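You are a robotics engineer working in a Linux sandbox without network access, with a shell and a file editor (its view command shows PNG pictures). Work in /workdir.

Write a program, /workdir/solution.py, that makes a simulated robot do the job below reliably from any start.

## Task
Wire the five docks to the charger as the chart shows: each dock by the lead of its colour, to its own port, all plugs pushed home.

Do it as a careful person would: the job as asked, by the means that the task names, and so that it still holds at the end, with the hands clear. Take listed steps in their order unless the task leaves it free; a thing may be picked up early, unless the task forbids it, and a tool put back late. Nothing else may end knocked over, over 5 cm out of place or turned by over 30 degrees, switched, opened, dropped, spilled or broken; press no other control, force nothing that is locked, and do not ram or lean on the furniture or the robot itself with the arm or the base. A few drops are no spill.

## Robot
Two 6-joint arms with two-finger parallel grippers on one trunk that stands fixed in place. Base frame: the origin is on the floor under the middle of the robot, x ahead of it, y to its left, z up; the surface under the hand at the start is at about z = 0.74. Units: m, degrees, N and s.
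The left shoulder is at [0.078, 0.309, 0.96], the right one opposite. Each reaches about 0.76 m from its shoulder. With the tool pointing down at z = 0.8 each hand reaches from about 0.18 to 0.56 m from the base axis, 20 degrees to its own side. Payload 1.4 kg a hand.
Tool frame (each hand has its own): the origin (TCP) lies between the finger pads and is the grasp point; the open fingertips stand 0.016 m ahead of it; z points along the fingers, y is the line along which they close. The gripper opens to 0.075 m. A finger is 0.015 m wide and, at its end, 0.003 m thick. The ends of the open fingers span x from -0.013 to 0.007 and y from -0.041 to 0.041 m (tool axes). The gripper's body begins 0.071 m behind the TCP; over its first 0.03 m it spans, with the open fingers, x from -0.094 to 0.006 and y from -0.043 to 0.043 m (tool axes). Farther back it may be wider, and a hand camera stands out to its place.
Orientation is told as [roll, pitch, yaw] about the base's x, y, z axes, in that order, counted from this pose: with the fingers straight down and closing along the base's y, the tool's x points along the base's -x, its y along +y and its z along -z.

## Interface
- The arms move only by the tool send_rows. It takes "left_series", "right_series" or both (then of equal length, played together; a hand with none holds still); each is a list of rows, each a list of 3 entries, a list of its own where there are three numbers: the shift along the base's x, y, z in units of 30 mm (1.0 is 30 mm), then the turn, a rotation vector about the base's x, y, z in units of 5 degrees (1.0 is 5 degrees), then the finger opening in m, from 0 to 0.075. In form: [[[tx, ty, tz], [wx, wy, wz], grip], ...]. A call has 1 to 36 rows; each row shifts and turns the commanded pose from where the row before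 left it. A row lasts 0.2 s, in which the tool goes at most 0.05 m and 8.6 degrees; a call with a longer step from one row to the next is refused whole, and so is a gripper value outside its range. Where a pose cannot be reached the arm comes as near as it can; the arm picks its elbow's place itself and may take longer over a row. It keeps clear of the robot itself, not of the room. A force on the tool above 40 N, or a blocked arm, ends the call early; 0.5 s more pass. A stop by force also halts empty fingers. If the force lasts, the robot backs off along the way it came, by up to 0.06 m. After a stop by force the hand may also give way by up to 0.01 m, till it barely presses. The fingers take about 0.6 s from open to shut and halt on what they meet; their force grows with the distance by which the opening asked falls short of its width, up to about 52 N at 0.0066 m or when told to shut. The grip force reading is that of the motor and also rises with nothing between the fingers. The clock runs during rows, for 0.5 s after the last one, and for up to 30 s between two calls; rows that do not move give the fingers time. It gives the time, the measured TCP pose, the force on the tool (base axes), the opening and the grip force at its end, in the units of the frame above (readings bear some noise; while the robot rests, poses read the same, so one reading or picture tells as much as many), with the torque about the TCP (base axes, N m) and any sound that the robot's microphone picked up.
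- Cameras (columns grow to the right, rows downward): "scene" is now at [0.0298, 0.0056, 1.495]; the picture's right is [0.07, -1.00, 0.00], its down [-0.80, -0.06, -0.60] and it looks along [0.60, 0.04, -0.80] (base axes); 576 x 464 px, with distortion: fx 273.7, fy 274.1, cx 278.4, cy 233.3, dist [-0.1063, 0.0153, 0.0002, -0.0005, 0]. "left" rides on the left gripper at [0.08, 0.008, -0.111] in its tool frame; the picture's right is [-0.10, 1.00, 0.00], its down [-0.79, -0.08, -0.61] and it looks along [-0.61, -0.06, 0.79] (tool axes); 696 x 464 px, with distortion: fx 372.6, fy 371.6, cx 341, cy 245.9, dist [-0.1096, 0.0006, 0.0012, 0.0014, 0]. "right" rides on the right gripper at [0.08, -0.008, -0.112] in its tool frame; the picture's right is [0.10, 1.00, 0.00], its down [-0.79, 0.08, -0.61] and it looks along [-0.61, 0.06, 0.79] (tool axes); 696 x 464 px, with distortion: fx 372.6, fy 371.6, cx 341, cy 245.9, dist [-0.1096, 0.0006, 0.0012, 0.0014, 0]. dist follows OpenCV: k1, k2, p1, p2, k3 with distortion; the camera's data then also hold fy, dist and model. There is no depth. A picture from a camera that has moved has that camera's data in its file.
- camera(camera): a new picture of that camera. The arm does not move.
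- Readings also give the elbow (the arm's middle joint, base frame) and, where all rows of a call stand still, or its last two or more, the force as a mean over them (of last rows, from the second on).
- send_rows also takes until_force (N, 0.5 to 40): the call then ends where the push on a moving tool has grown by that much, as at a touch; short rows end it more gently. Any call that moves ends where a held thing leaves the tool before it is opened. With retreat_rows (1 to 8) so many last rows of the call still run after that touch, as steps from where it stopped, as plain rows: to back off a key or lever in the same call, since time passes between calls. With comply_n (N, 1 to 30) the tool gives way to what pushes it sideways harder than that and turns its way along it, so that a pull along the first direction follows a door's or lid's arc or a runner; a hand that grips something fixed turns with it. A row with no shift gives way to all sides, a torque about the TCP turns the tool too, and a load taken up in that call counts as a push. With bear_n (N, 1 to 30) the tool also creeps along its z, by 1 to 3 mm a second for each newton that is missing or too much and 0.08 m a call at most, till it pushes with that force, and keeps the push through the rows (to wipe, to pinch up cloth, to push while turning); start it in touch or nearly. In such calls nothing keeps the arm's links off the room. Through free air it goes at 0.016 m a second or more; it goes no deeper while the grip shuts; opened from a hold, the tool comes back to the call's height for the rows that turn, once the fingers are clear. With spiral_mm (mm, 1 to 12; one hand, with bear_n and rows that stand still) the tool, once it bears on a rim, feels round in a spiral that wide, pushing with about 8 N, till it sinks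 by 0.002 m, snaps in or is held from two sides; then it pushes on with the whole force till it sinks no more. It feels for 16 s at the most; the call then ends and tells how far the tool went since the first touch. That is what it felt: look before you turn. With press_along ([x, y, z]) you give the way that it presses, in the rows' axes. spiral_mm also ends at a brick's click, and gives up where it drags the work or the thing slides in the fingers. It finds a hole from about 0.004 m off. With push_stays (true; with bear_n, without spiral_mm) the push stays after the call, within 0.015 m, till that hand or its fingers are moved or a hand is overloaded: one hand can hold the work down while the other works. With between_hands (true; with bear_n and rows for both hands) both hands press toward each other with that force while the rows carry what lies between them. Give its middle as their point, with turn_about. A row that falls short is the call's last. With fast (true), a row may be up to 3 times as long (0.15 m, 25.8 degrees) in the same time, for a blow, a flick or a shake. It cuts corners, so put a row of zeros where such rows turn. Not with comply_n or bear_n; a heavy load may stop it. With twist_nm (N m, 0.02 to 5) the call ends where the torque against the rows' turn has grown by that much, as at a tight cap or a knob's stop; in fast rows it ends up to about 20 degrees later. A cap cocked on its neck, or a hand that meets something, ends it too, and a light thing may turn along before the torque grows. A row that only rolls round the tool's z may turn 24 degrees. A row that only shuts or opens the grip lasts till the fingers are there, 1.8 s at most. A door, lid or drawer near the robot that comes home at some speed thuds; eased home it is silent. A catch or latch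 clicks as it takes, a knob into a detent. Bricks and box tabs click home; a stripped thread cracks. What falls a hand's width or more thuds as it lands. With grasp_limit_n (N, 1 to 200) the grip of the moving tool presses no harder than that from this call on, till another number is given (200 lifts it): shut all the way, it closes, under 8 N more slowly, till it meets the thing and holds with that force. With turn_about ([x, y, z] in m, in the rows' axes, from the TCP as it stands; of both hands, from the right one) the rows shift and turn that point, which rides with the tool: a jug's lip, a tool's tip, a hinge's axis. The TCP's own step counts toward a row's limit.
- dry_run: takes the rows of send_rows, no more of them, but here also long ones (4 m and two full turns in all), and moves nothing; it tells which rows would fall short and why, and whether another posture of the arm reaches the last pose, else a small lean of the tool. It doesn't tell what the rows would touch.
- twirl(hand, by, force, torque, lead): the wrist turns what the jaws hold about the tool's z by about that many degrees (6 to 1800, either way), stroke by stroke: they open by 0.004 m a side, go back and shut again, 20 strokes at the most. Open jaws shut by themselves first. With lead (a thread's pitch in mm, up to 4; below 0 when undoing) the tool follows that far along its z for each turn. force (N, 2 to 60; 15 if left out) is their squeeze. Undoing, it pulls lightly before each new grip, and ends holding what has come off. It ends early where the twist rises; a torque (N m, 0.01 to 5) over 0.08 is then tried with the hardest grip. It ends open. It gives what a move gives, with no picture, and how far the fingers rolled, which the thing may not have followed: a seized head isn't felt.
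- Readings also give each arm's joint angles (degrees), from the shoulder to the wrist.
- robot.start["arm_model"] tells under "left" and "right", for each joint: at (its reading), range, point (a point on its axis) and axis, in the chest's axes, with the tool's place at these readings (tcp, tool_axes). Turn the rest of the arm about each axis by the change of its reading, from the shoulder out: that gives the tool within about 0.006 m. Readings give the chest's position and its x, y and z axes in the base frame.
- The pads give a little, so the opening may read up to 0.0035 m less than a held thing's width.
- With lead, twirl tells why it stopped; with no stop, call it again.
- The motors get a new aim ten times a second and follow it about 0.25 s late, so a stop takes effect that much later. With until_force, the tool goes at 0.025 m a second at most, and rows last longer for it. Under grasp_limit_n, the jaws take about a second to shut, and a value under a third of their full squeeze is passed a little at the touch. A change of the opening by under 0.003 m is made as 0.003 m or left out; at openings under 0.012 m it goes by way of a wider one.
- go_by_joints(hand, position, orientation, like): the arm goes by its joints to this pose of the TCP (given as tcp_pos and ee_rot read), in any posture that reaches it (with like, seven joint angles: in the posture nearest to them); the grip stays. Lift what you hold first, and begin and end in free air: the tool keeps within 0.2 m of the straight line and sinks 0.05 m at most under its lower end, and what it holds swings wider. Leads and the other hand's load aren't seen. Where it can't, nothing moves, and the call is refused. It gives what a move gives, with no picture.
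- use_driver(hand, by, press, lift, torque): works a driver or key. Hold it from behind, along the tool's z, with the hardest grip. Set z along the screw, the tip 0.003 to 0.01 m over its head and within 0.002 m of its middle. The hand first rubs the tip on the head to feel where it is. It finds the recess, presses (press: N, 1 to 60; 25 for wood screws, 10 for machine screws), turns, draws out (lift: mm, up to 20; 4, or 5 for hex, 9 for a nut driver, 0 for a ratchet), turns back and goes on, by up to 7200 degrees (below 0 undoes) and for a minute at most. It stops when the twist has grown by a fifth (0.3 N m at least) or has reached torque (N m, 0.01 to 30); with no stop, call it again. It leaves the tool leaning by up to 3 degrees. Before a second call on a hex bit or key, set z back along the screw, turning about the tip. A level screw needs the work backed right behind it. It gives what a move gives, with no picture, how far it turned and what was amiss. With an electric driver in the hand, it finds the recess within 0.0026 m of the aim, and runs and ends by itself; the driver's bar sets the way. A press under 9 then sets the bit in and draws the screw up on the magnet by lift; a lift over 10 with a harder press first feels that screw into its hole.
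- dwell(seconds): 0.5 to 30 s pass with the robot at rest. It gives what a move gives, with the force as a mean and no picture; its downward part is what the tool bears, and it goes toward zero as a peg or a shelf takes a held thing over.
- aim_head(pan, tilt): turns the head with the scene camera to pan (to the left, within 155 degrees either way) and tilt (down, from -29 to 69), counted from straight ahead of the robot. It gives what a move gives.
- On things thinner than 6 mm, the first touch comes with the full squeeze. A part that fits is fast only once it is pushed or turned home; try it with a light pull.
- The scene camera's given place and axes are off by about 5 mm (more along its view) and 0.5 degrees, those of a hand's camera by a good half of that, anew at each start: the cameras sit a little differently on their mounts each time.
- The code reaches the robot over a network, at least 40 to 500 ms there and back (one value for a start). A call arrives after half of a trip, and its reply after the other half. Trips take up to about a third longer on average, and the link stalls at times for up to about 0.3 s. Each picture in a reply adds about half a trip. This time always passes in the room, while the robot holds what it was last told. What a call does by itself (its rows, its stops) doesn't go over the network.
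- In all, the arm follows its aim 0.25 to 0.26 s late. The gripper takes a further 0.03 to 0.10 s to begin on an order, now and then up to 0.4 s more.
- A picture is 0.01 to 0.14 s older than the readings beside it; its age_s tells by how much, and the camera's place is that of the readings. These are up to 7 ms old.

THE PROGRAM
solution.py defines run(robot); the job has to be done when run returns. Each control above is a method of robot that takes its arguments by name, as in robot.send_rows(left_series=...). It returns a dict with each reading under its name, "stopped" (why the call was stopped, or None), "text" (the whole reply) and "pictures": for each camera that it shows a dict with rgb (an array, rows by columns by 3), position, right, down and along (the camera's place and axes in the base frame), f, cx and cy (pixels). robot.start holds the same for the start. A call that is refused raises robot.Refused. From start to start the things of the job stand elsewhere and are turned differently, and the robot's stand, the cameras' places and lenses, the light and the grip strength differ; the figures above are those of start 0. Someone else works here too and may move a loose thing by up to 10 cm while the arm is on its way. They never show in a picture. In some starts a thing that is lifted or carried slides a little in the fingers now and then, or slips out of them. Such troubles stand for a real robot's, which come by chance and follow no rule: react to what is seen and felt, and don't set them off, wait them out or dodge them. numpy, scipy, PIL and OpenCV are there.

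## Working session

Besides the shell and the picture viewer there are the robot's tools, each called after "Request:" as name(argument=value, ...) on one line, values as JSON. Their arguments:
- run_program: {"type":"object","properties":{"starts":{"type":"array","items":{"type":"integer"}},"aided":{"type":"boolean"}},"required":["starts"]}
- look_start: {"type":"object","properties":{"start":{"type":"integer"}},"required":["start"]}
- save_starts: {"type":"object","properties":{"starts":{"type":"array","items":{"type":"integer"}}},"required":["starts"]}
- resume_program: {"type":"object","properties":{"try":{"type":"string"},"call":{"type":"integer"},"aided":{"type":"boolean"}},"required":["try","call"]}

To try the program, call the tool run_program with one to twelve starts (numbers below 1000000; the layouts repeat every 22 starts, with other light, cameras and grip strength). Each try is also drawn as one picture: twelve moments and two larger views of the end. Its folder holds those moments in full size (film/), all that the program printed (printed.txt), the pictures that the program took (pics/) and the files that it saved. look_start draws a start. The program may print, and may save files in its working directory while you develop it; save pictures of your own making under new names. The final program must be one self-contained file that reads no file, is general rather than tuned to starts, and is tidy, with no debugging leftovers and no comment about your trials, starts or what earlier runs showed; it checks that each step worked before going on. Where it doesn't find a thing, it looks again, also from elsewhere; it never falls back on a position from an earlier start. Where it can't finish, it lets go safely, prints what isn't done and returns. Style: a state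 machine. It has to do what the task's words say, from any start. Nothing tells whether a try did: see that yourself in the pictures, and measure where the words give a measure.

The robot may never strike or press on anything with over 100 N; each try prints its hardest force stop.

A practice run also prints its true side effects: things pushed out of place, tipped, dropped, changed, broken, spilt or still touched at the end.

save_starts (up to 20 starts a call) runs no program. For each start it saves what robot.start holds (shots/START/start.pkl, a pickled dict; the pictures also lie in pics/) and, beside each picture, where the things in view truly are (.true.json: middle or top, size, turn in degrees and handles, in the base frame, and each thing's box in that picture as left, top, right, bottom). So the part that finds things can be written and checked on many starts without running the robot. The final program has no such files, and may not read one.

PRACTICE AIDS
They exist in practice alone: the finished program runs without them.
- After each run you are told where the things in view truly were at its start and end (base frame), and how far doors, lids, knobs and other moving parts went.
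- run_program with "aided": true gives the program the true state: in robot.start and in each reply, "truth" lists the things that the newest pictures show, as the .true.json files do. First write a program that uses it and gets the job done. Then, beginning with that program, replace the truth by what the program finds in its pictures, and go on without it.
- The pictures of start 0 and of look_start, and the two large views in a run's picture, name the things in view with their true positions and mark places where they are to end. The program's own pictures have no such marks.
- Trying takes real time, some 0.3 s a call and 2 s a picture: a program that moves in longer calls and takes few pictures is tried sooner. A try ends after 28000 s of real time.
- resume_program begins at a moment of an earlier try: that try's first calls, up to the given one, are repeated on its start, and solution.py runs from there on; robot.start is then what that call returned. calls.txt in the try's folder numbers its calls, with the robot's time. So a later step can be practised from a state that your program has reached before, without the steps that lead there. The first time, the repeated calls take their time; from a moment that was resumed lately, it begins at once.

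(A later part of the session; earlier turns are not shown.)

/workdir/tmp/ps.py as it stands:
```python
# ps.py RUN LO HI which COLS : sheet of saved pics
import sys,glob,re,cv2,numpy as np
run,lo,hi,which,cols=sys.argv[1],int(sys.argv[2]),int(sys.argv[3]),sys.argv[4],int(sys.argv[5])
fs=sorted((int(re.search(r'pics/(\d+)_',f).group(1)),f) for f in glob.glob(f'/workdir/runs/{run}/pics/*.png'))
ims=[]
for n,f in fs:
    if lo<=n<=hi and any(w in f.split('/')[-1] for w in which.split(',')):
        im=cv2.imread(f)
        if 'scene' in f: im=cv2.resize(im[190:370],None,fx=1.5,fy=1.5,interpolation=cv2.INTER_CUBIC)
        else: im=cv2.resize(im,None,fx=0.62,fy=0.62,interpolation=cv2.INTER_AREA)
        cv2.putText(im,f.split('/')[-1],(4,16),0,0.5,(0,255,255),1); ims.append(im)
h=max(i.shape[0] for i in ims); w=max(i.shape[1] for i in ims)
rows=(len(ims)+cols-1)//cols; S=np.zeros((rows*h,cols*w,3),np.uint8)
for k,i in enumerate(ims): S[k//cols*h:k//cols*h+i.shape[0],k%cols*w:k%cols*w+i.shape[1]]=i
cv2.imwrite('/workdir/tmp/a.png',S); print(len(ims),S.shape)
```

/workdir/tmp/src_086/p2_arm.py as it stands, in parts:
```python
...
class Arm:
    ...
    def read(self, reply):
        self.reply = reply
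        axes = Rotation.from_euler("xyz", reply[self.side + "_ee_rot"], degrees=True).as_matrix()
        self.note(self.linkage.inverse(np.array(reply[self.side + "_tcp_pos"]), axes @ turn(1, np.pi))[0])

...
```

```bash
cd /workdir && cat dev/hooks.py | cut -c1-220; echo ------; cat dev/dbg.py | cut -c1-200; echo -----; cat dev/resume.py | cut -c1-200; echo ----; cat dev/mkres.py | cut -c1-200; ls runs/078*/ | grep -v pics | head -20
```

```text
import time, traceback
LOG=[]
S0=np.c_[np.array([[.485,.38],[.485,.29],[.565,-.25],[.485,-.39],[.485,-.48]]+[[.565,.067-.036*k] for k in range(5)]),[.774]*10]
def nm(end): return end.name.split()[1][0].upper()+end.kind[0]
def TR(w,end):
    return w.robot.truth.get(f"{end.name.split()[1]} {end.kind} plug")
def cmp(w,end,p):
    t=TR(w,end); s='at %s yaw %.0f w %.1f'%(p.centre.round(3)[:2],p.yaw/DEG,p.width*1e3)
    if not t: return s
    d=(p.centre-np.array(t['centre']))@turn(2,p.yaw)*1e3
    return s+' |err %s yaw %.0f ttilt %d'%(d.round(0),wrap(p.yaw-(t['yaw']+90)*DEG)/DEG,t['tilt']-90)+(' h%.0f'%(np.ptp(t['foot_top_z'])*1e3) if np.ptp(t['foot_top_z'])>0.0125 else '')
def slim(v):
    u=copy.copy(v); u.arm=getattr(getattr(v,'arm',None),'side','head'); u.rgb=cv2.imencode('.jpg',v.rgb,[cv2.IMWRITE_JPEG_QUALITY,97,cv2.IMWRITE_JPEG_SAMPLING_FACTOR,cv2.IMWRITE_JPEG_SAMPLING_FACTOR_444])[1]; return u.__
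_fit=fit_plug
def fit_plug(*a,**k):
    p,e=_fit(*a,**k); fit_plug.err=e; fit_plug.plug=p; fit_plug.guess=a[2]; fit_plug.view=a[0]; return p,e
_fs=face_shift
def face_shift(*a):
    r=_fs(*a); face_shift.r=r; return r
_cs=chart_scores
def chart_scores(*a):
    r=_cs(*a)
    m,g=zip(*map(best_match,r)); say('    chart',''.join(str(k) for x in m for k in x)=='012430123410324',np.round(g,2))
    return r
class Dev(Wiring):
    def run(self):
        self.t0=time.time()
        for name in 'find_layout measure_sockets read_chart choose locate tell_apart search plan grasp set_aside tug carry align push release recover finish inspect reseat unplug hoist'.split():
            setattr(self,name,self.logged(name,getattr(self,name)))
        try: Wiring.run(self)
        except Exception: say(traceback.format_exc()); raise
        finally:
            keep=dict(log=LOG,friction={a.side:a.friction.__dict__ for a in self.arms},models={a.side:a.model for a in self.arms},start={k:v for k,v in self.robot.start.items()})
            if self.ends:
                keep['eyes']={getattr(k,'side',k):e.__dict__ for k,e in self.eyes.items()}
                keep['sockets']=[dict(point=s.point,face=s.face,in_dock=s.in_dock) for s in self.survey.sockets]
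            pickle.dump(keep,open('log.pkl','wb'))
            say('END calls',self.robot.n,'sim %.0f'%self.robot.clock,'real %.0f'%(time.time()-self.t0),'cpu %.0f'%time.process_time(),'setbacks',self.setbacks,'seated',sum(e.seated for e in self.ends))
    def rec(self,what,view,end=None,**k):
        e=end or self.end
        LOG.append(dict(what=what,view=slim(view),n=self.robot.n,**(dict(lead=e.lead,kind=e.kind,truth=TR(self,e),socket=e.socket.point) if e else {}),
                        **{a:(b.__dict__.copy() if isinstance(b,Plug) else b) for a,b in k.items()}))
    def head_view(self,n):
        v=Wiring.head_view(self,n)
        if self.ends: self.rec('head',self.survey.place_head(v),boxes=self.fixed(),all=dict(self.robot.truth))
        return v
    def logged(self,name,f):
        def g():
            say('--',name,'#%d'%self.robot.n,'t=%.0f'%self.robot.clock,nm(self.end) if self.end else '')
            if self.robot.clock>getattr(self,'LIMIT',3000) and name=='choose': say('TIME LIMIT'); return None
            fit_plug.view=None
            try: r=f()
            except (Setback,self.robot.Refused) as t:
                say('!! SETBACK',t); raise
            except Exception:
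                say('!! ERROR',traceback.format_exc()); raise
            finally:
                if name in('grasp','reseat') and fit_plug.view:
                    say('    low %.2f'%fit_plug.err,cmp(self,self.end,fit_plug.plug),'width',self.grip.arm.width)
                    self.rec('low',fit_plug.view,guess=fit_plug.guess,plug=fit_plug.plug)
            e=self.end
            if name=='measure_sockets':
                P=np.array([s.point for s in self.survey.sockets]); c=P[7]-S0[7]; self.S=S0+np.r_[np.round(c[:2]/.05)*.05,0]
                say('socket err %.1f'%(abs(P-self.S).max()*1e3),[len(s.sightings) for s in self.survey.sockets])
            if name=='hoist': say('    HIGH',self.grip.arm.pose[0].round(2),'yaw %.0f'%(bearing(self.grip.arm.pose[1][:,2])/DEG))
            if name=='locate' and r.__name__=='plan': say('   ',cmp(self,e,e.plug),*[k.upper() for k,v in self.around.__dict__.items() if v])
            if name=='plan' and r.__name__=='grasp':
                g=self.grip; say('    grip',g.arm.side,round(g.pitch/DEG),'flip'*g.flipped,'roll%d'%(g.roll/DEG) if g.roll else '',*(['stage',self.stage.centre[:2],round(self.stage.yaw/DEG)] if self.stage else []),'tow'*
            return r
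        g.__name__=name
        return g
    def spot(self,view,near,reach):
        r=Wiring.spot(self,view,near,reach); self.rec('top',view,near=near,reach=reach,**(dict(plug=self.end.plug) if r else {}))
        if not r: say('    notseen near',near[:2].round(2),'true',(TR(self,self.end) or {}).get('centre'))
        return r
    def see_hold(self):
        g=self.hold.plug(self.grip.arm.pose); fit_plug.view=None
        try: return Wiring.see_hold(self)
        finally:
            if fit_plug.view:
                p=self.hold.plug(fit_plug.view.tool); t=TR(self,self.end)
                self.rec('hold',fit_plug.view,guess=g,plug=p)
                say('    hold #%d %.2f'%(self.robot.n,fit_plug.err),(self.hold.rear*1e3).round(1),'lp %.0f'%(self.hold.pitch/DEG),'tilt %.0f'%(p.tilt/DEG),'true',t and t['tilt']-90)
    def descend(self,arm,tcp,axes):
        n=self.robot.n
        try: return Wiring.descend(self,arm,tcp,axes)
        finally: say('    land',((arm.pose[0]-tcp)*1e3).round(1),'fixed'*(self.robot.n-n>2))
    def feel(self,*a):
        v,g,p,er=fit_plug.view,fit_plug.guess,fit_plug.plug,fit_plug.err
        r=Wiring.feel(self,*a); fit_plug.view,fit_plug.guess,fit_plug.plug,fit_plug.err=v,g,p,er
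        if r and r.startswith('on'): say('    ROLL',r,round(self.end.roll/DEG))
        return r
    def last_look(self,view,grip,guess):
        p=None
        try:
            p=Wiring.last_look(self,view,grip,guess); return p
        finally:
            if p: fit_plug.plug=p
            if p and p.tilt: say('    NOSEDOWN %.0f'%(p.tilt/DEG))
    def plan_tug(self,view):
        r=Wiring.plan_tug(self,view); self.rec('top',view,near=self.end.place,reach=0.16)
        if r: say('    piece',r[0].centre[:2].round(3),r[1].arm.side,round(r[1].pitch/DEG),'to',r[2].centre[:2])
        return r
    def standing_out(self,view,end):
        r=Wiring.standing_out(self,view,end); self.rec('home',view,end,guess=fit_plug.guess,plug=fit_plug.plug)
        say('   ',nm(end),'%.2f %.1f'%(fit_plug.err,r*1e3),'' if r<PROUD else 'OUT'); return r
    def miss(self):
        m=Wiring.miss(self); t=TR(self,self.end); true=None
        if t:
            tip=np.array(t['centre'])+0.023*np.array([1,np.sin((t['yaw']+90)*DEG),np.sin((t['tilt']-90)*DEG)])
            true=((tip-self.S[length(self.S-self.end.socket.point).argmin()])*1e3).round(1)
        say('      miss',(m[1:]*1e3).round(1),'true',true,'shift',(face_shift.r[0][1:]*1e3).round(1),'score %.2f'%face_shift.r[1]); return m
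def run(robot):
    Dev(Rec(robot)).run()
------

import pickle, copy
np.set_printoptions(precision=4,suppress=True,linewidth=220)
def say(*a): print(*a,file=open('say.txt','a'))
class Rec:
    """robot wrapper: counts calls, keeps truth"""
    def __init__(s,robot): s.r=robot; s.start=robot.start; s.Refused=robot.Refused; s.n=0; s.clock=0; s.truth={}; s.log=[]; s.pics=[]
    def __getattr__(s,name):
        f=getattr(s.r,name)
        def g(**k):
            r=f(**k); s.n+=1; s.clock=r.get('clock',s.clock)
            for t in r.get('truth') or []: s.truth[t['name']]=t
            if r.get('stopped'): say('STOP',r['stopped'])
            if r.get('heard'): say('HEARD',r['heard'])
            return r
        return g
def tr(robot,name):
    t=robot.truth.get(name)
    if t: say('   truth',name,t['centre'],t['yaw'],t['tilt'])
    return t
def go(A,p,R,tag='go',**k):
    p=np.array(p,float); A.move((p,R),**k); rep(A,p,R,tag)
def rep(A,p,R,tag):
    pp,RR=A.pose; say(tag,A.side,'#%d'%A.robot.n,p,'err',((pp-p)*1e3).round(1),(spin_between(RR,R)/DEG).round(1),'F',A.reply[A.side+'_contact_force'],'w',A.width)
def T(y,p,r=0): return tool_axes(y*DEG,p*DEG,r*DEG)
CAL0={'left': [-0.000715, -0.013241, 0.008592, -0.010227, 0.003539, -0.018569, 0.003173, -0.001595, 0.000231, -0.004638, -0.014363, -0.000589, 0.004551, 0.001162, 0.001274, 0.00384, 0.001396, 0.000524
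-----

def restore(robot,run,n):
    """a Wiring as it stood at call n of a run"""
    D=pickle.load(open(f'/workdir/runs/{run}/log.pkl','rb')); now=robot.start
    R=Rec(robot); R.start=D['start']; R.n=n; w=Dev(R)
    for a in w.arms:
        a.model=D['models'][a.side]; a.read(now); a.slack=np.zeros(6); a.command=a.q.copy(); a.adrift=True
        a.grip=0.0 if a.width<0.02 else a.width
        if 'friction' in D: a.friction.__dict__.update(D['friction'][a.side])
    w.eyes={}
    for k,e in D['eyes'].items():
        eye=Eye.__new__(Eye); eye.__dict__.update(e); w.eyes[{a.side:a for a in w.arms}.get(k,k)]=eye
    w.survey=s=Survey.__new__(Survey); s.sockets=[]
    for d in D['sockets']:
        k=Socket(d['point'],d['in_dock']); k.face=d['face']; m=k.face[58:63,k.face.shape[1]//2:].mean(0); k.round=k.in_dock and m[9:12].mean()<m[:3].mean()/2; s.sockets.append(k)
    s.docks,s.ports=s.sockets[:5],s.sockets[5:]
    h=[r for r in D['log'] if r['what']=='head'][0]['view']; s.mount=np.r_[spin_between(np.eye(3),np.eye(3))+Rotation.from_matrix(h['told'][1].T@h['axes']).as_rotvec(),(h['origin']-h['told'][0])@h['to
    feet=np.array([k.point for k in s.sockets])-EZ*(SOCKET_HEIGHT-TABLE)
    w.fixtures=fixture_boxes(s.feet); w.planner=Planner(w.arms,w.fixtures)
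    P=np.array([k.point for k in s.sockets]); c=P[7]-S0[7]; w.S=S0+np.r_[np.round(c[:2]/.05)*.05,0]
    for dock,(name,port) in enumerate(zip('blue green pink yellow red'.split(),(1,0,3,2,4))):
        lead=dock if 'colours' in D['eyes']['head'] else list(PALETTE).index(name)
        f=End(lead,'flat',s.ports[port],f"the {name} lead's charger plug"); m=End(lead,'small',s.docks[dock],f"the {name} lead's dock plug")
        f.other,m.other=m,f; w.ends+=[f,m]
    w.by={nm(e):e for e in w.ends}; w.D=D
    return w
def in_hand(w,name,n):
    r=min((r for r in w.D['log'] if r['what']=='hold'),key=lambda r:abs(r['n']-n)); arm={a.side:a for a in w.arms}[r['view']['arm']]
    p=Plug.__new__(Plug); p.__dict__.update(r['plug']); w.end=w.by[name]; w.end.other.seated=True
    tcp,axes=r['view']['tool']; w.hold=Hold(p,(tcp,axes)); w.hold.pitch=w.hold.first_pitch=np.arccos(-(axes.T@p.axes[:,2])[2])
    w.grip=Grip(arm,PUSH_PITCH); w.rounds=0; w.taken=(arm,tcp,axes); return arm
----
import sys,pickle,base64
run,call,prog=sys.argv[1],int(sys.argv[2]),sys.argv[3]
L=[]
for part in run.split('+'):
    name,_,c=part.partition(':')
    L+=pickle.load(open(f'/workdir/runs/{name}/log.pkl','rb'))
    L=L[:int(c) if c else call]
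st={h:[e for e in L if e[1]==h and e[2] is not None][-1][2].tolist() for h in('left','right')}
am=pickle.load(open('/workdir/shots/0/start.pkl','rb'))['arm_model']
src=open('/workdir/dev/x_base.py').read()
src=src.replace("if k not in s.robot.start and","if k not in s.robot.start and 'mean force' not in k and 'text'!=k and")
src+=f"\nAM={am!r}\nST={st!r}\n"+'''
def resume(robot):
    robot.start['arm_model']=AM; out=[]
    for h in('left','right'):
        H=Hand(robot,h); H.qc=np.array(ST[h]); H.cmd=H.k.fk(H.qc)[:2]
        if H.g<0.02: H.g=0.0
        out.append(H)
    return out
UP=np.array([0,0,1.])
'''
open('/workdir/solution.py','w').write(src+open(prog).read())
runs/078_start527/:
calls.txt
film.png
printed.txt
say.txt
solution.py

runs/078_start586/:
calls.txt
film.png
printed.txt
say.txt
solution.py

runs/078_start590/:
calls.txt
film.png
printed.txt
say.txt
solution.py
```

```bash
cd /workdir && python3 - <<'E'
import glob,re,numpy as np,collections
vals=collections.defaultdict(list)
big=[]
for f in sorted(glob.glob('runs/0[5-8]*/say.txt')):
    L=open(f).read().split('\n')
    for i,l in enumerate(L):
        m=re.match(r'^    ([A-Z][fs]) (\d\.\d\d) (-?[\d.]+|inf) ?(OUT)?',l)
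        if m:
            v=float(m.group(3)); vals[m.group(1)].append(v)
            if 1.2<v<5: big.append((f.split('/')[1],i,m.group(1),m.group(2),v))
for k,v in sorted(vals.items()):
    v=np.array(v); v=v[abs(v)<5]; print(k,len(v),np.percentile(v,[1,10,50,90,97,99]).round(1))
print(len(big))
for b in big[-70:]: print(b)
E
```

```text
Bf 92 [-0.6 -0.4 -0.   0.4  0.7  1. ]
Bs 152 [0.3 0.6 0.9 1.6 1.9 2.1]
Gf 85 [-0.6 -0.4  0.   0.4  0.5  0.5]
Gs 128 [0.4 0.5 0.8 1.3 1.6 2. ]
Pf 95 [-2.8 -2.1 -1.6 -0.6 -0.4 -0.2]
Ps 150 [0.4 0.6 0.9 1.2 1.6 1.9]
Rf 98 [-0.8 -0.5 -0.1  0.4  0.6  0.6]
Rs 134 [0.5 0.6 0.7 1.1 1.7 2.2]
Yf 95 [-0.9 -0.7 -0.3  0.   0.2  0.5]
Ys 174 [0.3 0.6 0.9 1.8 2.1 2.4]
110
('072_start510', 265, 'Ys', '0.02', 1.3)
('072_start513', 317, 'Ys', '0.02', 1.7)
('072_start513', 318, 'Ys', '0.02', 1.6)
('072_start513', 319, 'Ys', '0.02', 1.4)
('072_start514', 337, 'Gs', '0.02', 2.1)
('072_start514', 338, 'Bs', '0.06', 1.7)
('072_start514', 339, 'Gs', '0.03', 1.6)
('072_start514', 340, 'Bs', '0.04', 1.4)
('072_start514', 341, 'Bs', '0.02', 1.8)
('072_start514', 342, 'Bs', '0.04', 1.5)
('072_start527', 439, 'Ys', '0.02', 2.0)
('072_start527', 440, 'Ys', '0.02', 1.6)
('072_start527', 441, 'Ys', '0.03', 1.6)
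('072_start527', 601, 'Ys', '0.02', 2.0)
('072_start527', 602, 'Ys', '0.02', 1.7)
('072_start527', 603, 'Ys', '0.03', 1.6)
('072_start549', 212, 'Ps', '0.02', 1.9)
('072_start549', 213, 'Ps', '0.04', 1.5)
('075_start427', 426, 'Ys', '0.02', 1.3)
('075_start527', 654, 'Ys', '0.02', 1.9)
('075_start527', 655, 'Ys', '0.02', 1.6)
('075_start551', 238, 'Bs', '0.06', 1.4)
('075_start557', 323, 'Bs', '0.06', 1.8)
('075_start557', 325, 'Bs', '0.05', 1.6)
('075_start557', 326, 'Bs', '0.02', 2.1)
('075_start557', 327, 'Bs', '0.05', 1.5)
('075_start569', 245, 'Ys', '0.02', 1.3)
('075_start571', 438, 'Ys', '0.02', 2.1)
('075_start571', 439, 'Ys', '0.03', 1.9)
('075_start571', 440, 'Ys', '0.03', 1.9)
('077_start575', 265, 'Ys', '0.02', 1.6)
('077_start575', 266, 'Ys', '0.02', 1.4)
('077_start575', 268, 'Ps', '0.02', 1.8)
('077_start575', 269, 'Ps', '0.04', 1.4)
('077_start581', 246, 'Ys', '0.02', 1.3)
('077_start582', 251, 'Gs', '0.02', 1.3)
('077_start582', 255, 'Bs', '0.03', 1.5)
('077_start585', 273, 'Gs', '0.03', 1.5)
('077_start585', 274, 'Bs', '0.06', 1.4)
('077_start586', 364, 'Ps', '0.02', 1.6)
('077_start586', 372, 'Bs', '0.06', 1.3)
('077_start586', 373, 'Bs', '0.03', 1.6)
('077_start589', 262, 'Bs', '0.06', 1.4)
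('077_start589', 264, 'Bs', '0.06', 1.9)
('077_start589', 265, 'Bs', '0.03', 1.9)
('077_start590', 590, 'Gs', '0.03', 2.3)
('077_start590', 591, 'Bs', '0.08', 1.3)
('077_start590', 592, 'Gs', '0.04', 1.6)
('077_start590', 594, 'Bs', '0.03', 1.8)
('077_start593', 261, 'Ys', '0.02', 1.6)
('077_start593', 263, 'Ps', '0.02', 1.4)
('078_start527', 294, 'Ys', '0.02', 2.1)
('078_start527', 295, 'Ys', '0.02', 1.8)
('078_start527', 296, 'Ys', '0.03', 1.8)
('078_start595', 273, 'Gs', '0.03', 1.3)
('078_start600', 273, 'Gs', '0.02', 1.4)
('078_start600', 274, 'Bs', '0.06', 1.3)
('078_start601', 315, 'Ys', '0.02', 2.0)
('078_start601', 316, 'Ys', '0.02', 1.9)
('078_start601', 317, 'Ys', '0.02', 1.9)
('078_start603', 305, 'Rs', '0.03', 2.4)
('078_start603', 307, 'Rs', '0.03', 1.7)
('080_start403', 288, 'Bs', '0.03', 1.9)
('080_start413', 190, 'Rs', '0.03', 1.6)
('080_start413', 192, 'Rs', '0.03', 1.3)
('082_start408', 88, 'Rs', '0.02', 1.3)
('082_start410', 304, 'Rs', '0.02', 1.3)
('083_start408', 666, 'Ys', '0.03', 1.8)
('083_start408', 667, 'Ys', '0.04', 1.5)
('083_start408', 669, 'Ps', '0.02', 1.6)
```

```bash
cd /workdir && ls runs/086_start719/pics/*.png | sed 's/.*\///' | awk -F_ '$1>590 && $1<700' | tr '\n' ' '; python3 tmp/ps.py 086_start719 596 699 left,right 4
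```

```text
593_left.png 601_scene.png 603_left.png 606_left.png 611_left.png 614_left.png 621_scene.png 623_left.png 626_left.png 635_left.png 638_left.png 644_left.png 647_left.png 655_scene.png 657_left.png 660_left.png 665_left.png 668_left.png 671_left.png 678_scene.png 680_left.png 683_left.png 689_left.png 692_left.png 699_scene.png 19 (1440, 1728, 3)
```

View /workdir/tmp/a.png

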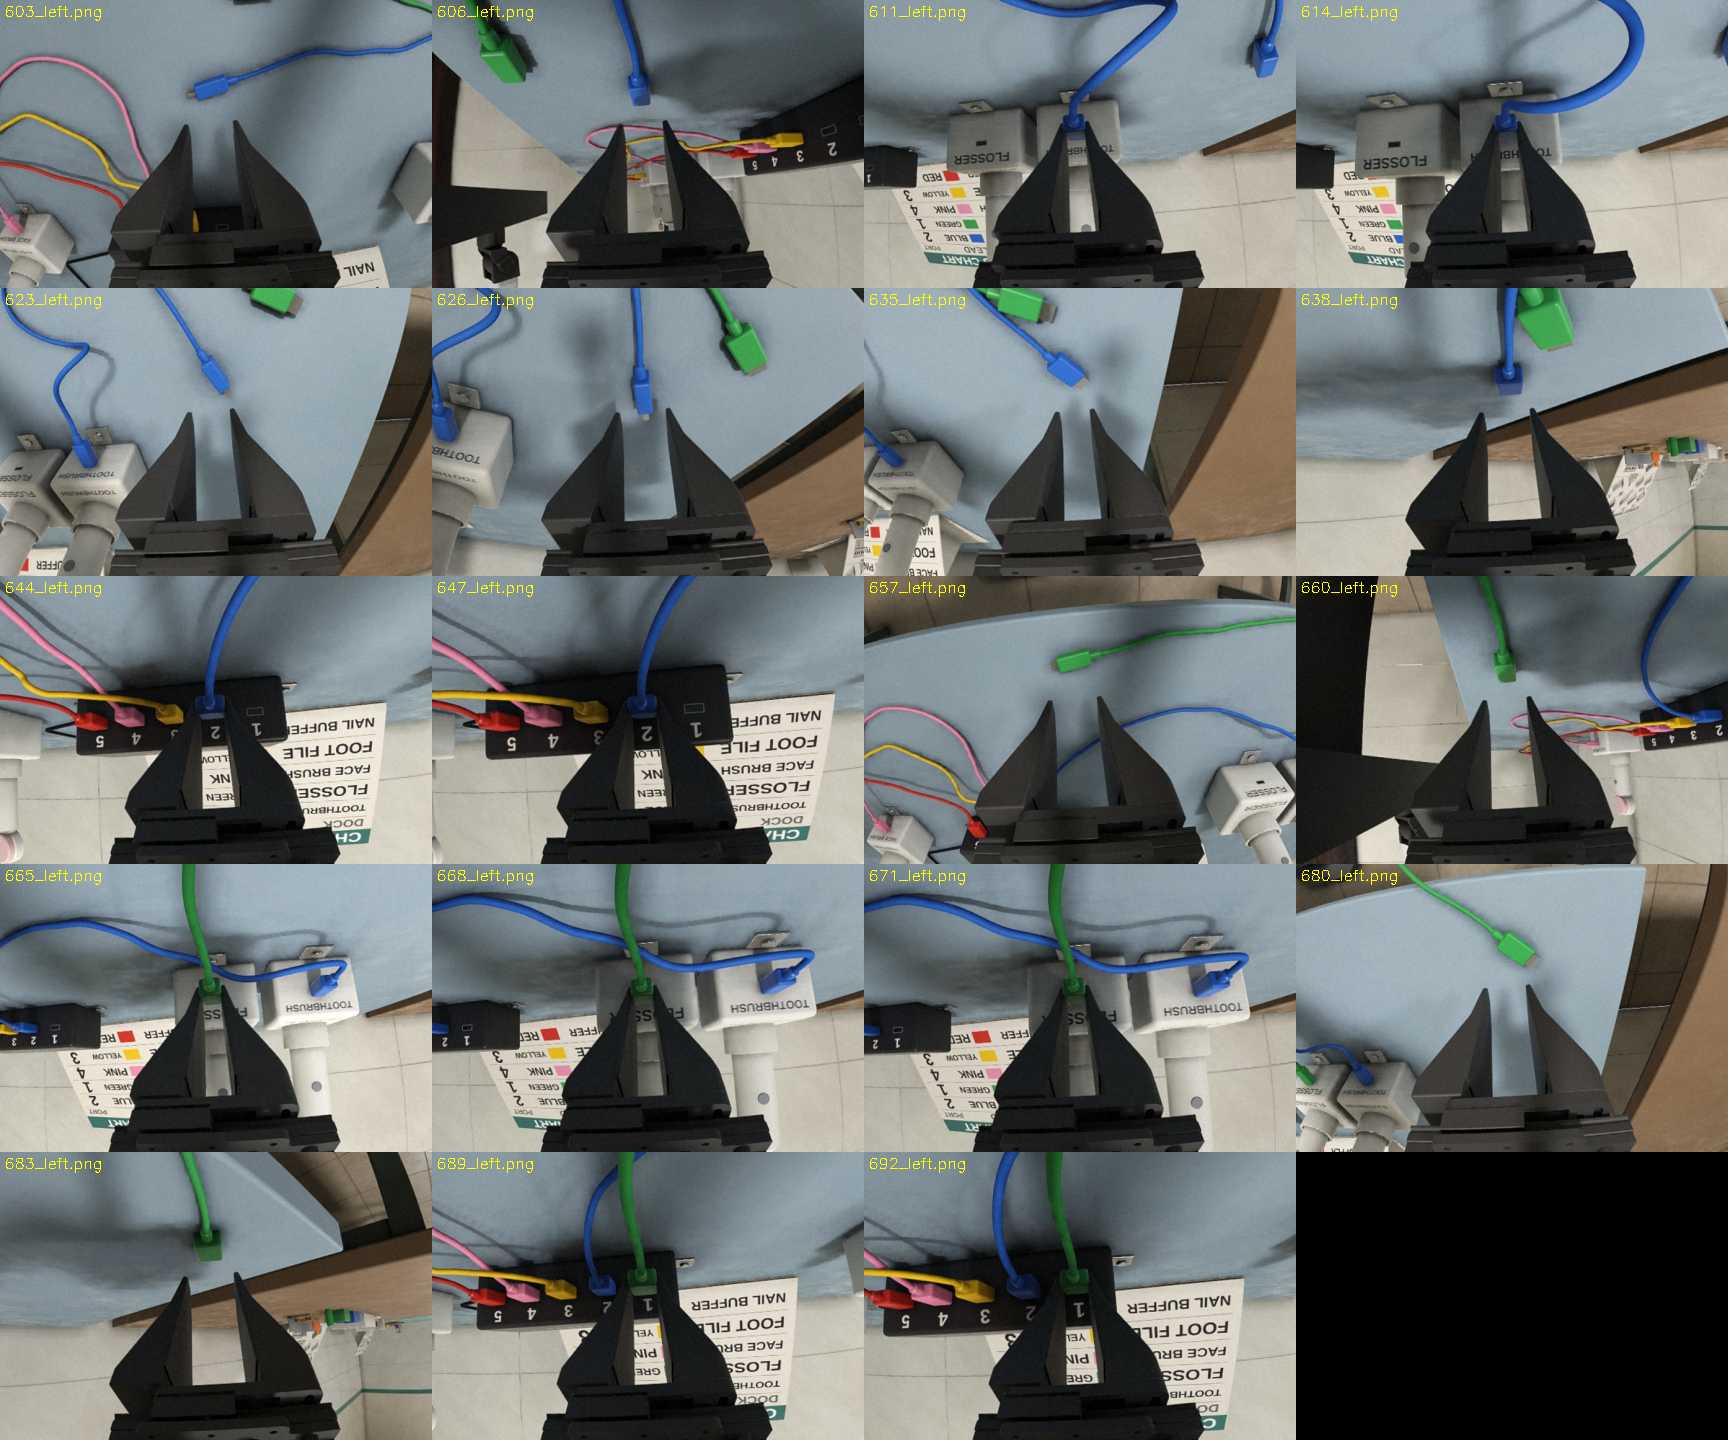

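```bash
cd /workdir && sed -n 594,608p runs/086_start719/calls.txt; sed -n 1,400p src/p2_arm.py | grep -n "def \|class " ; grep -n "def follow" -A48 src/p2_arm.py
```

```text
594 1446.8 s camera
595 1449.1 s send_rows
596 1451.7 s send_rows
597 1451.9 s camera
598 1457.3 s send_rows
599 1462.1 s send_rows
600 1463.4 s send_rows
601 1465.0 s send_rows
602 1467.1 s send_rows
603 1472.1 s send_rows
604 1472.3 s camera
605 1476.9 s send_rows
606 1477.1 s camera
607 1482.1 s send_rows
608 1484.3 s send_rows
3:class View:
6:    def __init__(self, picture):
15:    def pixels(self, local):
27:    def project(self, points):
30:    def sees(self, points, border=0):
34:    def rays(self, uv):
40:    def on_plane(self, uv, axis, value):
44:    def sample(self, image, points, smooth=cv2.INTER_LINEAR):
66:class Arm:
67:    def __init__(self, robot, side):
85:    def true_pose(self, q, slack, model=None, load=None):
92:    def camera_in_tool(self, model=None):
96:    def camera_pose(self, tcp, axes, model=None):
100:    def joints_for(self, tcp, axes):
108:    def pose(self):
112:    def width(self):
115:    def look(self):
122:    def place(self, view):
129:    def note(self, q):
133:    def read(self, reply):
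138:    def send(self, commands, hold):
158:    def follow(self, tcp, axes, force=None, hold=2, free=True):
197:    def settle(self):
207:    def sweep(poses, step, twist, ease=True):
224:    def move(self, *poses, step=0.03, twist=6.5 * DEG, hold=2, free=True):
227:    def travel(self, tcp, axes, **options):
232:    def rise(self, height):
246:    def set_grip(self, opening, rows=3):
158:    def follow(self, tcp, axes, force=None, hold=2, free=True):
159-        """Follows true poses, one a row, leading each joint by its friction.
160-
161-        force: one push per row (newtons, base axes) and the point where it acts.
162-        """
163-        links, margin = self.joints_for(tcp, axes)
164-        if margin.min() < 0.5 * DEG:
165-            raise Setback("a pose is out of reach")
166-        loads = self.linkage.weight_torque(links)
167-        play = self.model[PLAY]
168-        start = self.q
169-        target, link = self.q.copy(), self.q - play * self.slack
170-        middle = self.friction.lag(loads[0], 0)
171-        lead = np.clip((self.command - self.q - middle) / (self.friction.lag(loads[0], 1) - middle), -.6, .6)
172-        way, turned, commands = np.zeros(6), self.q.copy(), []
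173-        for wanted, load in zip(links, loads):
174-            moves = abs(wanted - link) > np.where(np.sign(wanted - link) == way, 0, 0.08 * DEG)
175-            new_way = np.where(moves, np.sign(wanted - link), way)
176-            turned = np.where(new_way != way, target, turned)
177-            link = np.where(moves, wanted, link)
178-            target = np.where(moves, wanted + play * new_way, target)
179-            way = new_way
180-            commands.append(target + self.friction.lag(load, np.where(way != 0, way, lead * 0.5)))
181-        commands = np.array(commands)
182-        if force is not None:
183-            pushes, point = force
184-            _, _, points, hinges = self.linkage.forward(links)
185-            levers = np.cross(hinges, point - self.model[SHIFT] - points)
186-            commands += apply(levers, pushes) * SOFTNESS
187-        reply = self.send(commands, hold)
188-        self.note(turned)
189-        self.read(reply)
190-        if reply["stopped"]:
191-            self.command = self.q.copy()
192-        elif free and force is None and hold >= 2 and not self.adrift:
193-            settled = (self.q - turned) * way > 0.7 * DEG
194-            self.friction.learn(loads[-1], way * settled, self.command - self.q, length(self.q - start))
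195-        return reply["stopped"]
196-
197-    def settle(self):
198-        """In free air after a stop: makes the robot's command known again."""
199-        if self.adrift:
200-            reply, q = self.reply, self.q
201-            self.read(self.robot.go_by_joints(
202-                hand=self.side, position=list(reply[self.side + "_tcp_pos"]),
203-                orientation=list(reply[self.side + "_ee_rot"]), like=list(reply[self.side + "_joint angles"])))
204-            self.command, self.adrift = q, False
205-
206-    @staticmethod
```

```bash
cd /workdir && cat > dev/q1.py <<'E'
def show(robot,r,tag):
    p=robot.camera(camera='left')
    t=[t for t in p.get('truth') or [] if 'flat' in t['name'] and t['name'][0] in 'by']
    print(tag,r['left_tcp_pos'],r['left_contact_force'],r.get('heard'),r.get('stopped'),[(x['name'][0],x['centre'],x['yaw'],x['tilt']) for x in t])
def run(robot):
    show(robot,robot.start,'start')
    for k in range(16):
        r=robot.send_rows(left_series=[[[-0.05,0,0],[0,0,0],0.0]]+[[[0,0,0],[0,0,0],0.0]]*2)
        show(robot,r,k)
        if r.get('heard'): break
E
cp dev/q1.py solution.py
```

```text
(no output)
```

Request:
resume_program(try="086_start719", call=600, aided=true)

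```text
start 719: the program ran to its end; ended at 1491 s after 33 calls; force stops 1, the hardest at 40 N; side effects: charge blue lead a is still touched; picture: runs/087_start719/film.png
truly, at the start (base frame, m): blue lead middle [0.403, 0.058, 0.742]; blue flat plug middle [0.405, 0.304, 0.745], turned -1.0 degrees; blue small plug middle [0.4, -0.188, 0.745], turned 179.0 degrees; green lead middle [0.272, 0.092, 0.742]; green flat plug middle [0.276, 0.338, 0.745], turned -1.0 degrees; green small plug middle [0.268, -0.153, 0.745], turned 179.0 degrees; pink lead middle [0.468, 0.06, 0.742]; pink flat plug middle [0.482, 0.306, 0.745], turned -3.0 degrees; pink small plug middle [0.454, -0.186, 0.745], turned 177.0 degrees; yellow lead middle [0.315, 0.097, 0.742]; yellow flat plug middle [0.311, 0.343, 0.745], turned 1.0 degrees; yellow small plug middle [0.318, -0.149, 0.745], turned -179.0 degrees; red lead middle [0.383, -0.01, 0.742]; red flat plug middle [0.381, 0.236, 0.745], turned 1.0 degrees; red small plug middle [0.386, -0.255, 0.745], turned -179.0 degrees; cordless face brush middle [0.563, -0.15, 0.865], turned -90.0 degrees
truly, at the end (base frame, m): blue lead middle [0.378, 0.291, 0.758]; blue flat plug middle [0.499, 0.131, 0.774], turned -90.0 degrees; green lead middle [0.257, 0.425, 0.742]; green flat plug middle [0.301, 0.659, 0.745], turned -25.0 degrees; green small plug middle [0.282, 0.184, 0.745], turned -170.0 degrees; pink lead middle [0.381, -0.037, 0.751]; pink flat plug middle [0.5, 0.06, 0.773], turned -92.0 degrees; pink small plug middle [0.501, -0.15, 0.774], turned -90.0 degrees; yellow lead middle [0.395, -0.087, 0.757]; yellow flat plug middle [0.501, 0.095, 0.774], turned -89.0 degrees; yellow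 small plug middle [0.421, -0.289, 0.773], turned -92.0 degrees; red lead middle [0.4, -0.173, 0.766]; red flat plug middle [0.501, 0.023, 0.774], turned -90.0 degrees; red small plug middle [0.42, -0.379, 0.774], turned -92.0 degrees; charging chart middle [0.782, 0.199, 0.873], turned -80.0 degrees; cordless face brush middle [0.563, -0.15, 0.865], turned -90.0 degrees
start [0.4882, 0.1306, 0.7855] [3.6, -1.4, -2.6] None None [('b', [0.499, 0.131, 0.774], -90.0, 89), ('y', [0.501, 0.095, 0.774], -89.0, 91)]
0 [0.4881, 0.1305, 0.7855] [3.2, -1.1, -2.7] None None [('b', [0.499, 0.131, 0.774], -90.0, 89), ('y', [0.501, 0.095, 0.774], -89.0, 91)]
1 [0.4881, 0.1304, 0.7855] [4.8, -1.4, -3.4] None None [('b', [0.499, 0.131, 0.774], -90.0, 89), ('y', [0.501, 0.095, 0.774], -89.0, 91)]
2 [0.488, 0.1303, 0.7855] [6.6, -1.8, -2.9] None None [('b', [0.499, 0.131, 0.774], -90.0, 89), ('y', [0.501, 0.095, 0.774], -89.0, 91)]
3 [0.4878, 0.1303, 0.7855] [7.7, -1.3, -5.4] None None [('b', [0.499, 0.131, 0.774], -90.0, 90), ('y', [0.501, 0.095, 0.774], -89.0, 91)]
4 [0.4877, 0.1303, 0.7855] [8.6, -2.5, -5.5] None None [('b', [0.499, 0.131, 0.774], -90.0, 90), ('y', [0.501, 0.095, 0.774], -89.0, 91)]
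5 [0.4876, 0.1302, 0.7854] [9.5, -3.0, -6.8] None None [('b', [0.499, 0.131, 0.774], -90.0, 90), ('y', [0.501, 0.095, 0.774], -89.0, 91)]
6 [0.4874, 0.1301, 0.7853] [10.5, -2.0, -8.0] None None [('b', [0.499, 0.131, 0.774], -90.0, 90), ('y', [0.501, 0.095, 0.774], -89.0, 91)]
7 [0.4873, 0.1301, 0.7853] [12.6, -2.2, -9.0] None None [('b', [0.499, 0.131, 0.774], -90.0, 90), ('y', [0.501, 0.095, 0.774], -89.0, 91)]
8 [0.4872, 0.13, 0.7853] [12.8, -2.5, -9.9] None None [('b', [0.499, 0.131, 0.774], -90.0, 90), ('y', [0.501, 0.095, 0.774], -89.0, 91)]
9 [0.4869, 0.1299, 0.7855] [14.6, -3.2, -11.5] None None [('b', [0.499, 0.131, 0.774], -90.0, 91), ('y', [0.501, 0.095, 0.774], -89.0, 91)]
10 [0.4867, 0.1299, 0.7854] [15.9, -3.5, -11.9] None None [('b', [0.499, 0.131, 0.774], -90.0, 91), ('y', [0.501, 0.095, 0.774], -89.0, 91)]
11 [0.4865, 0.1298, 0.7854] [18.4, -3.9, -13.6] None None [('b', [0.499, 0.131, 0.774], -90.0, 91), ('y', [0.501, 0.095, 0.774], -89.0, 91)]
12 [0.4864, 0.1298, 0.7854] [18.6, -3.7, -13.9] None None [('b', [0.499, 0.131, 0.774], -90.0, 91), ('y', [0.501, 0.095, 0.774], -89.0, 91)]
13 [0.4865, 0.1297, 0.7851] [20.4, -4.0, -15.2] None None [('b', [0.499, 0.131, 0.774], -90.0, 91), ('y', [0.501, 0.095, 0.774], -89.0, 91)]
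14 [0.4862, 0.1296, 0.7851] [22.0, -3.6, -14.7] None None [('b', [0.499, 0.131, 0.774], -90.0, 91), ('y', [0.501, 0.095, 0.774], -89.0, 91)]
15 [0.4858, 0.1296, 0.7853] [22.4, -3.8, -15.7] None None [('b', [0.499, 0.131, 0.774], -90.0, 91), ('y', [0.501, 0.095, 0.774], -89.0, 91)]
```

```bash
cd /workdir && cp tmp/final_086.py solution.py && cmp solution.py runs/086_start719/solution.py && echo restored
```

```text
restored
```

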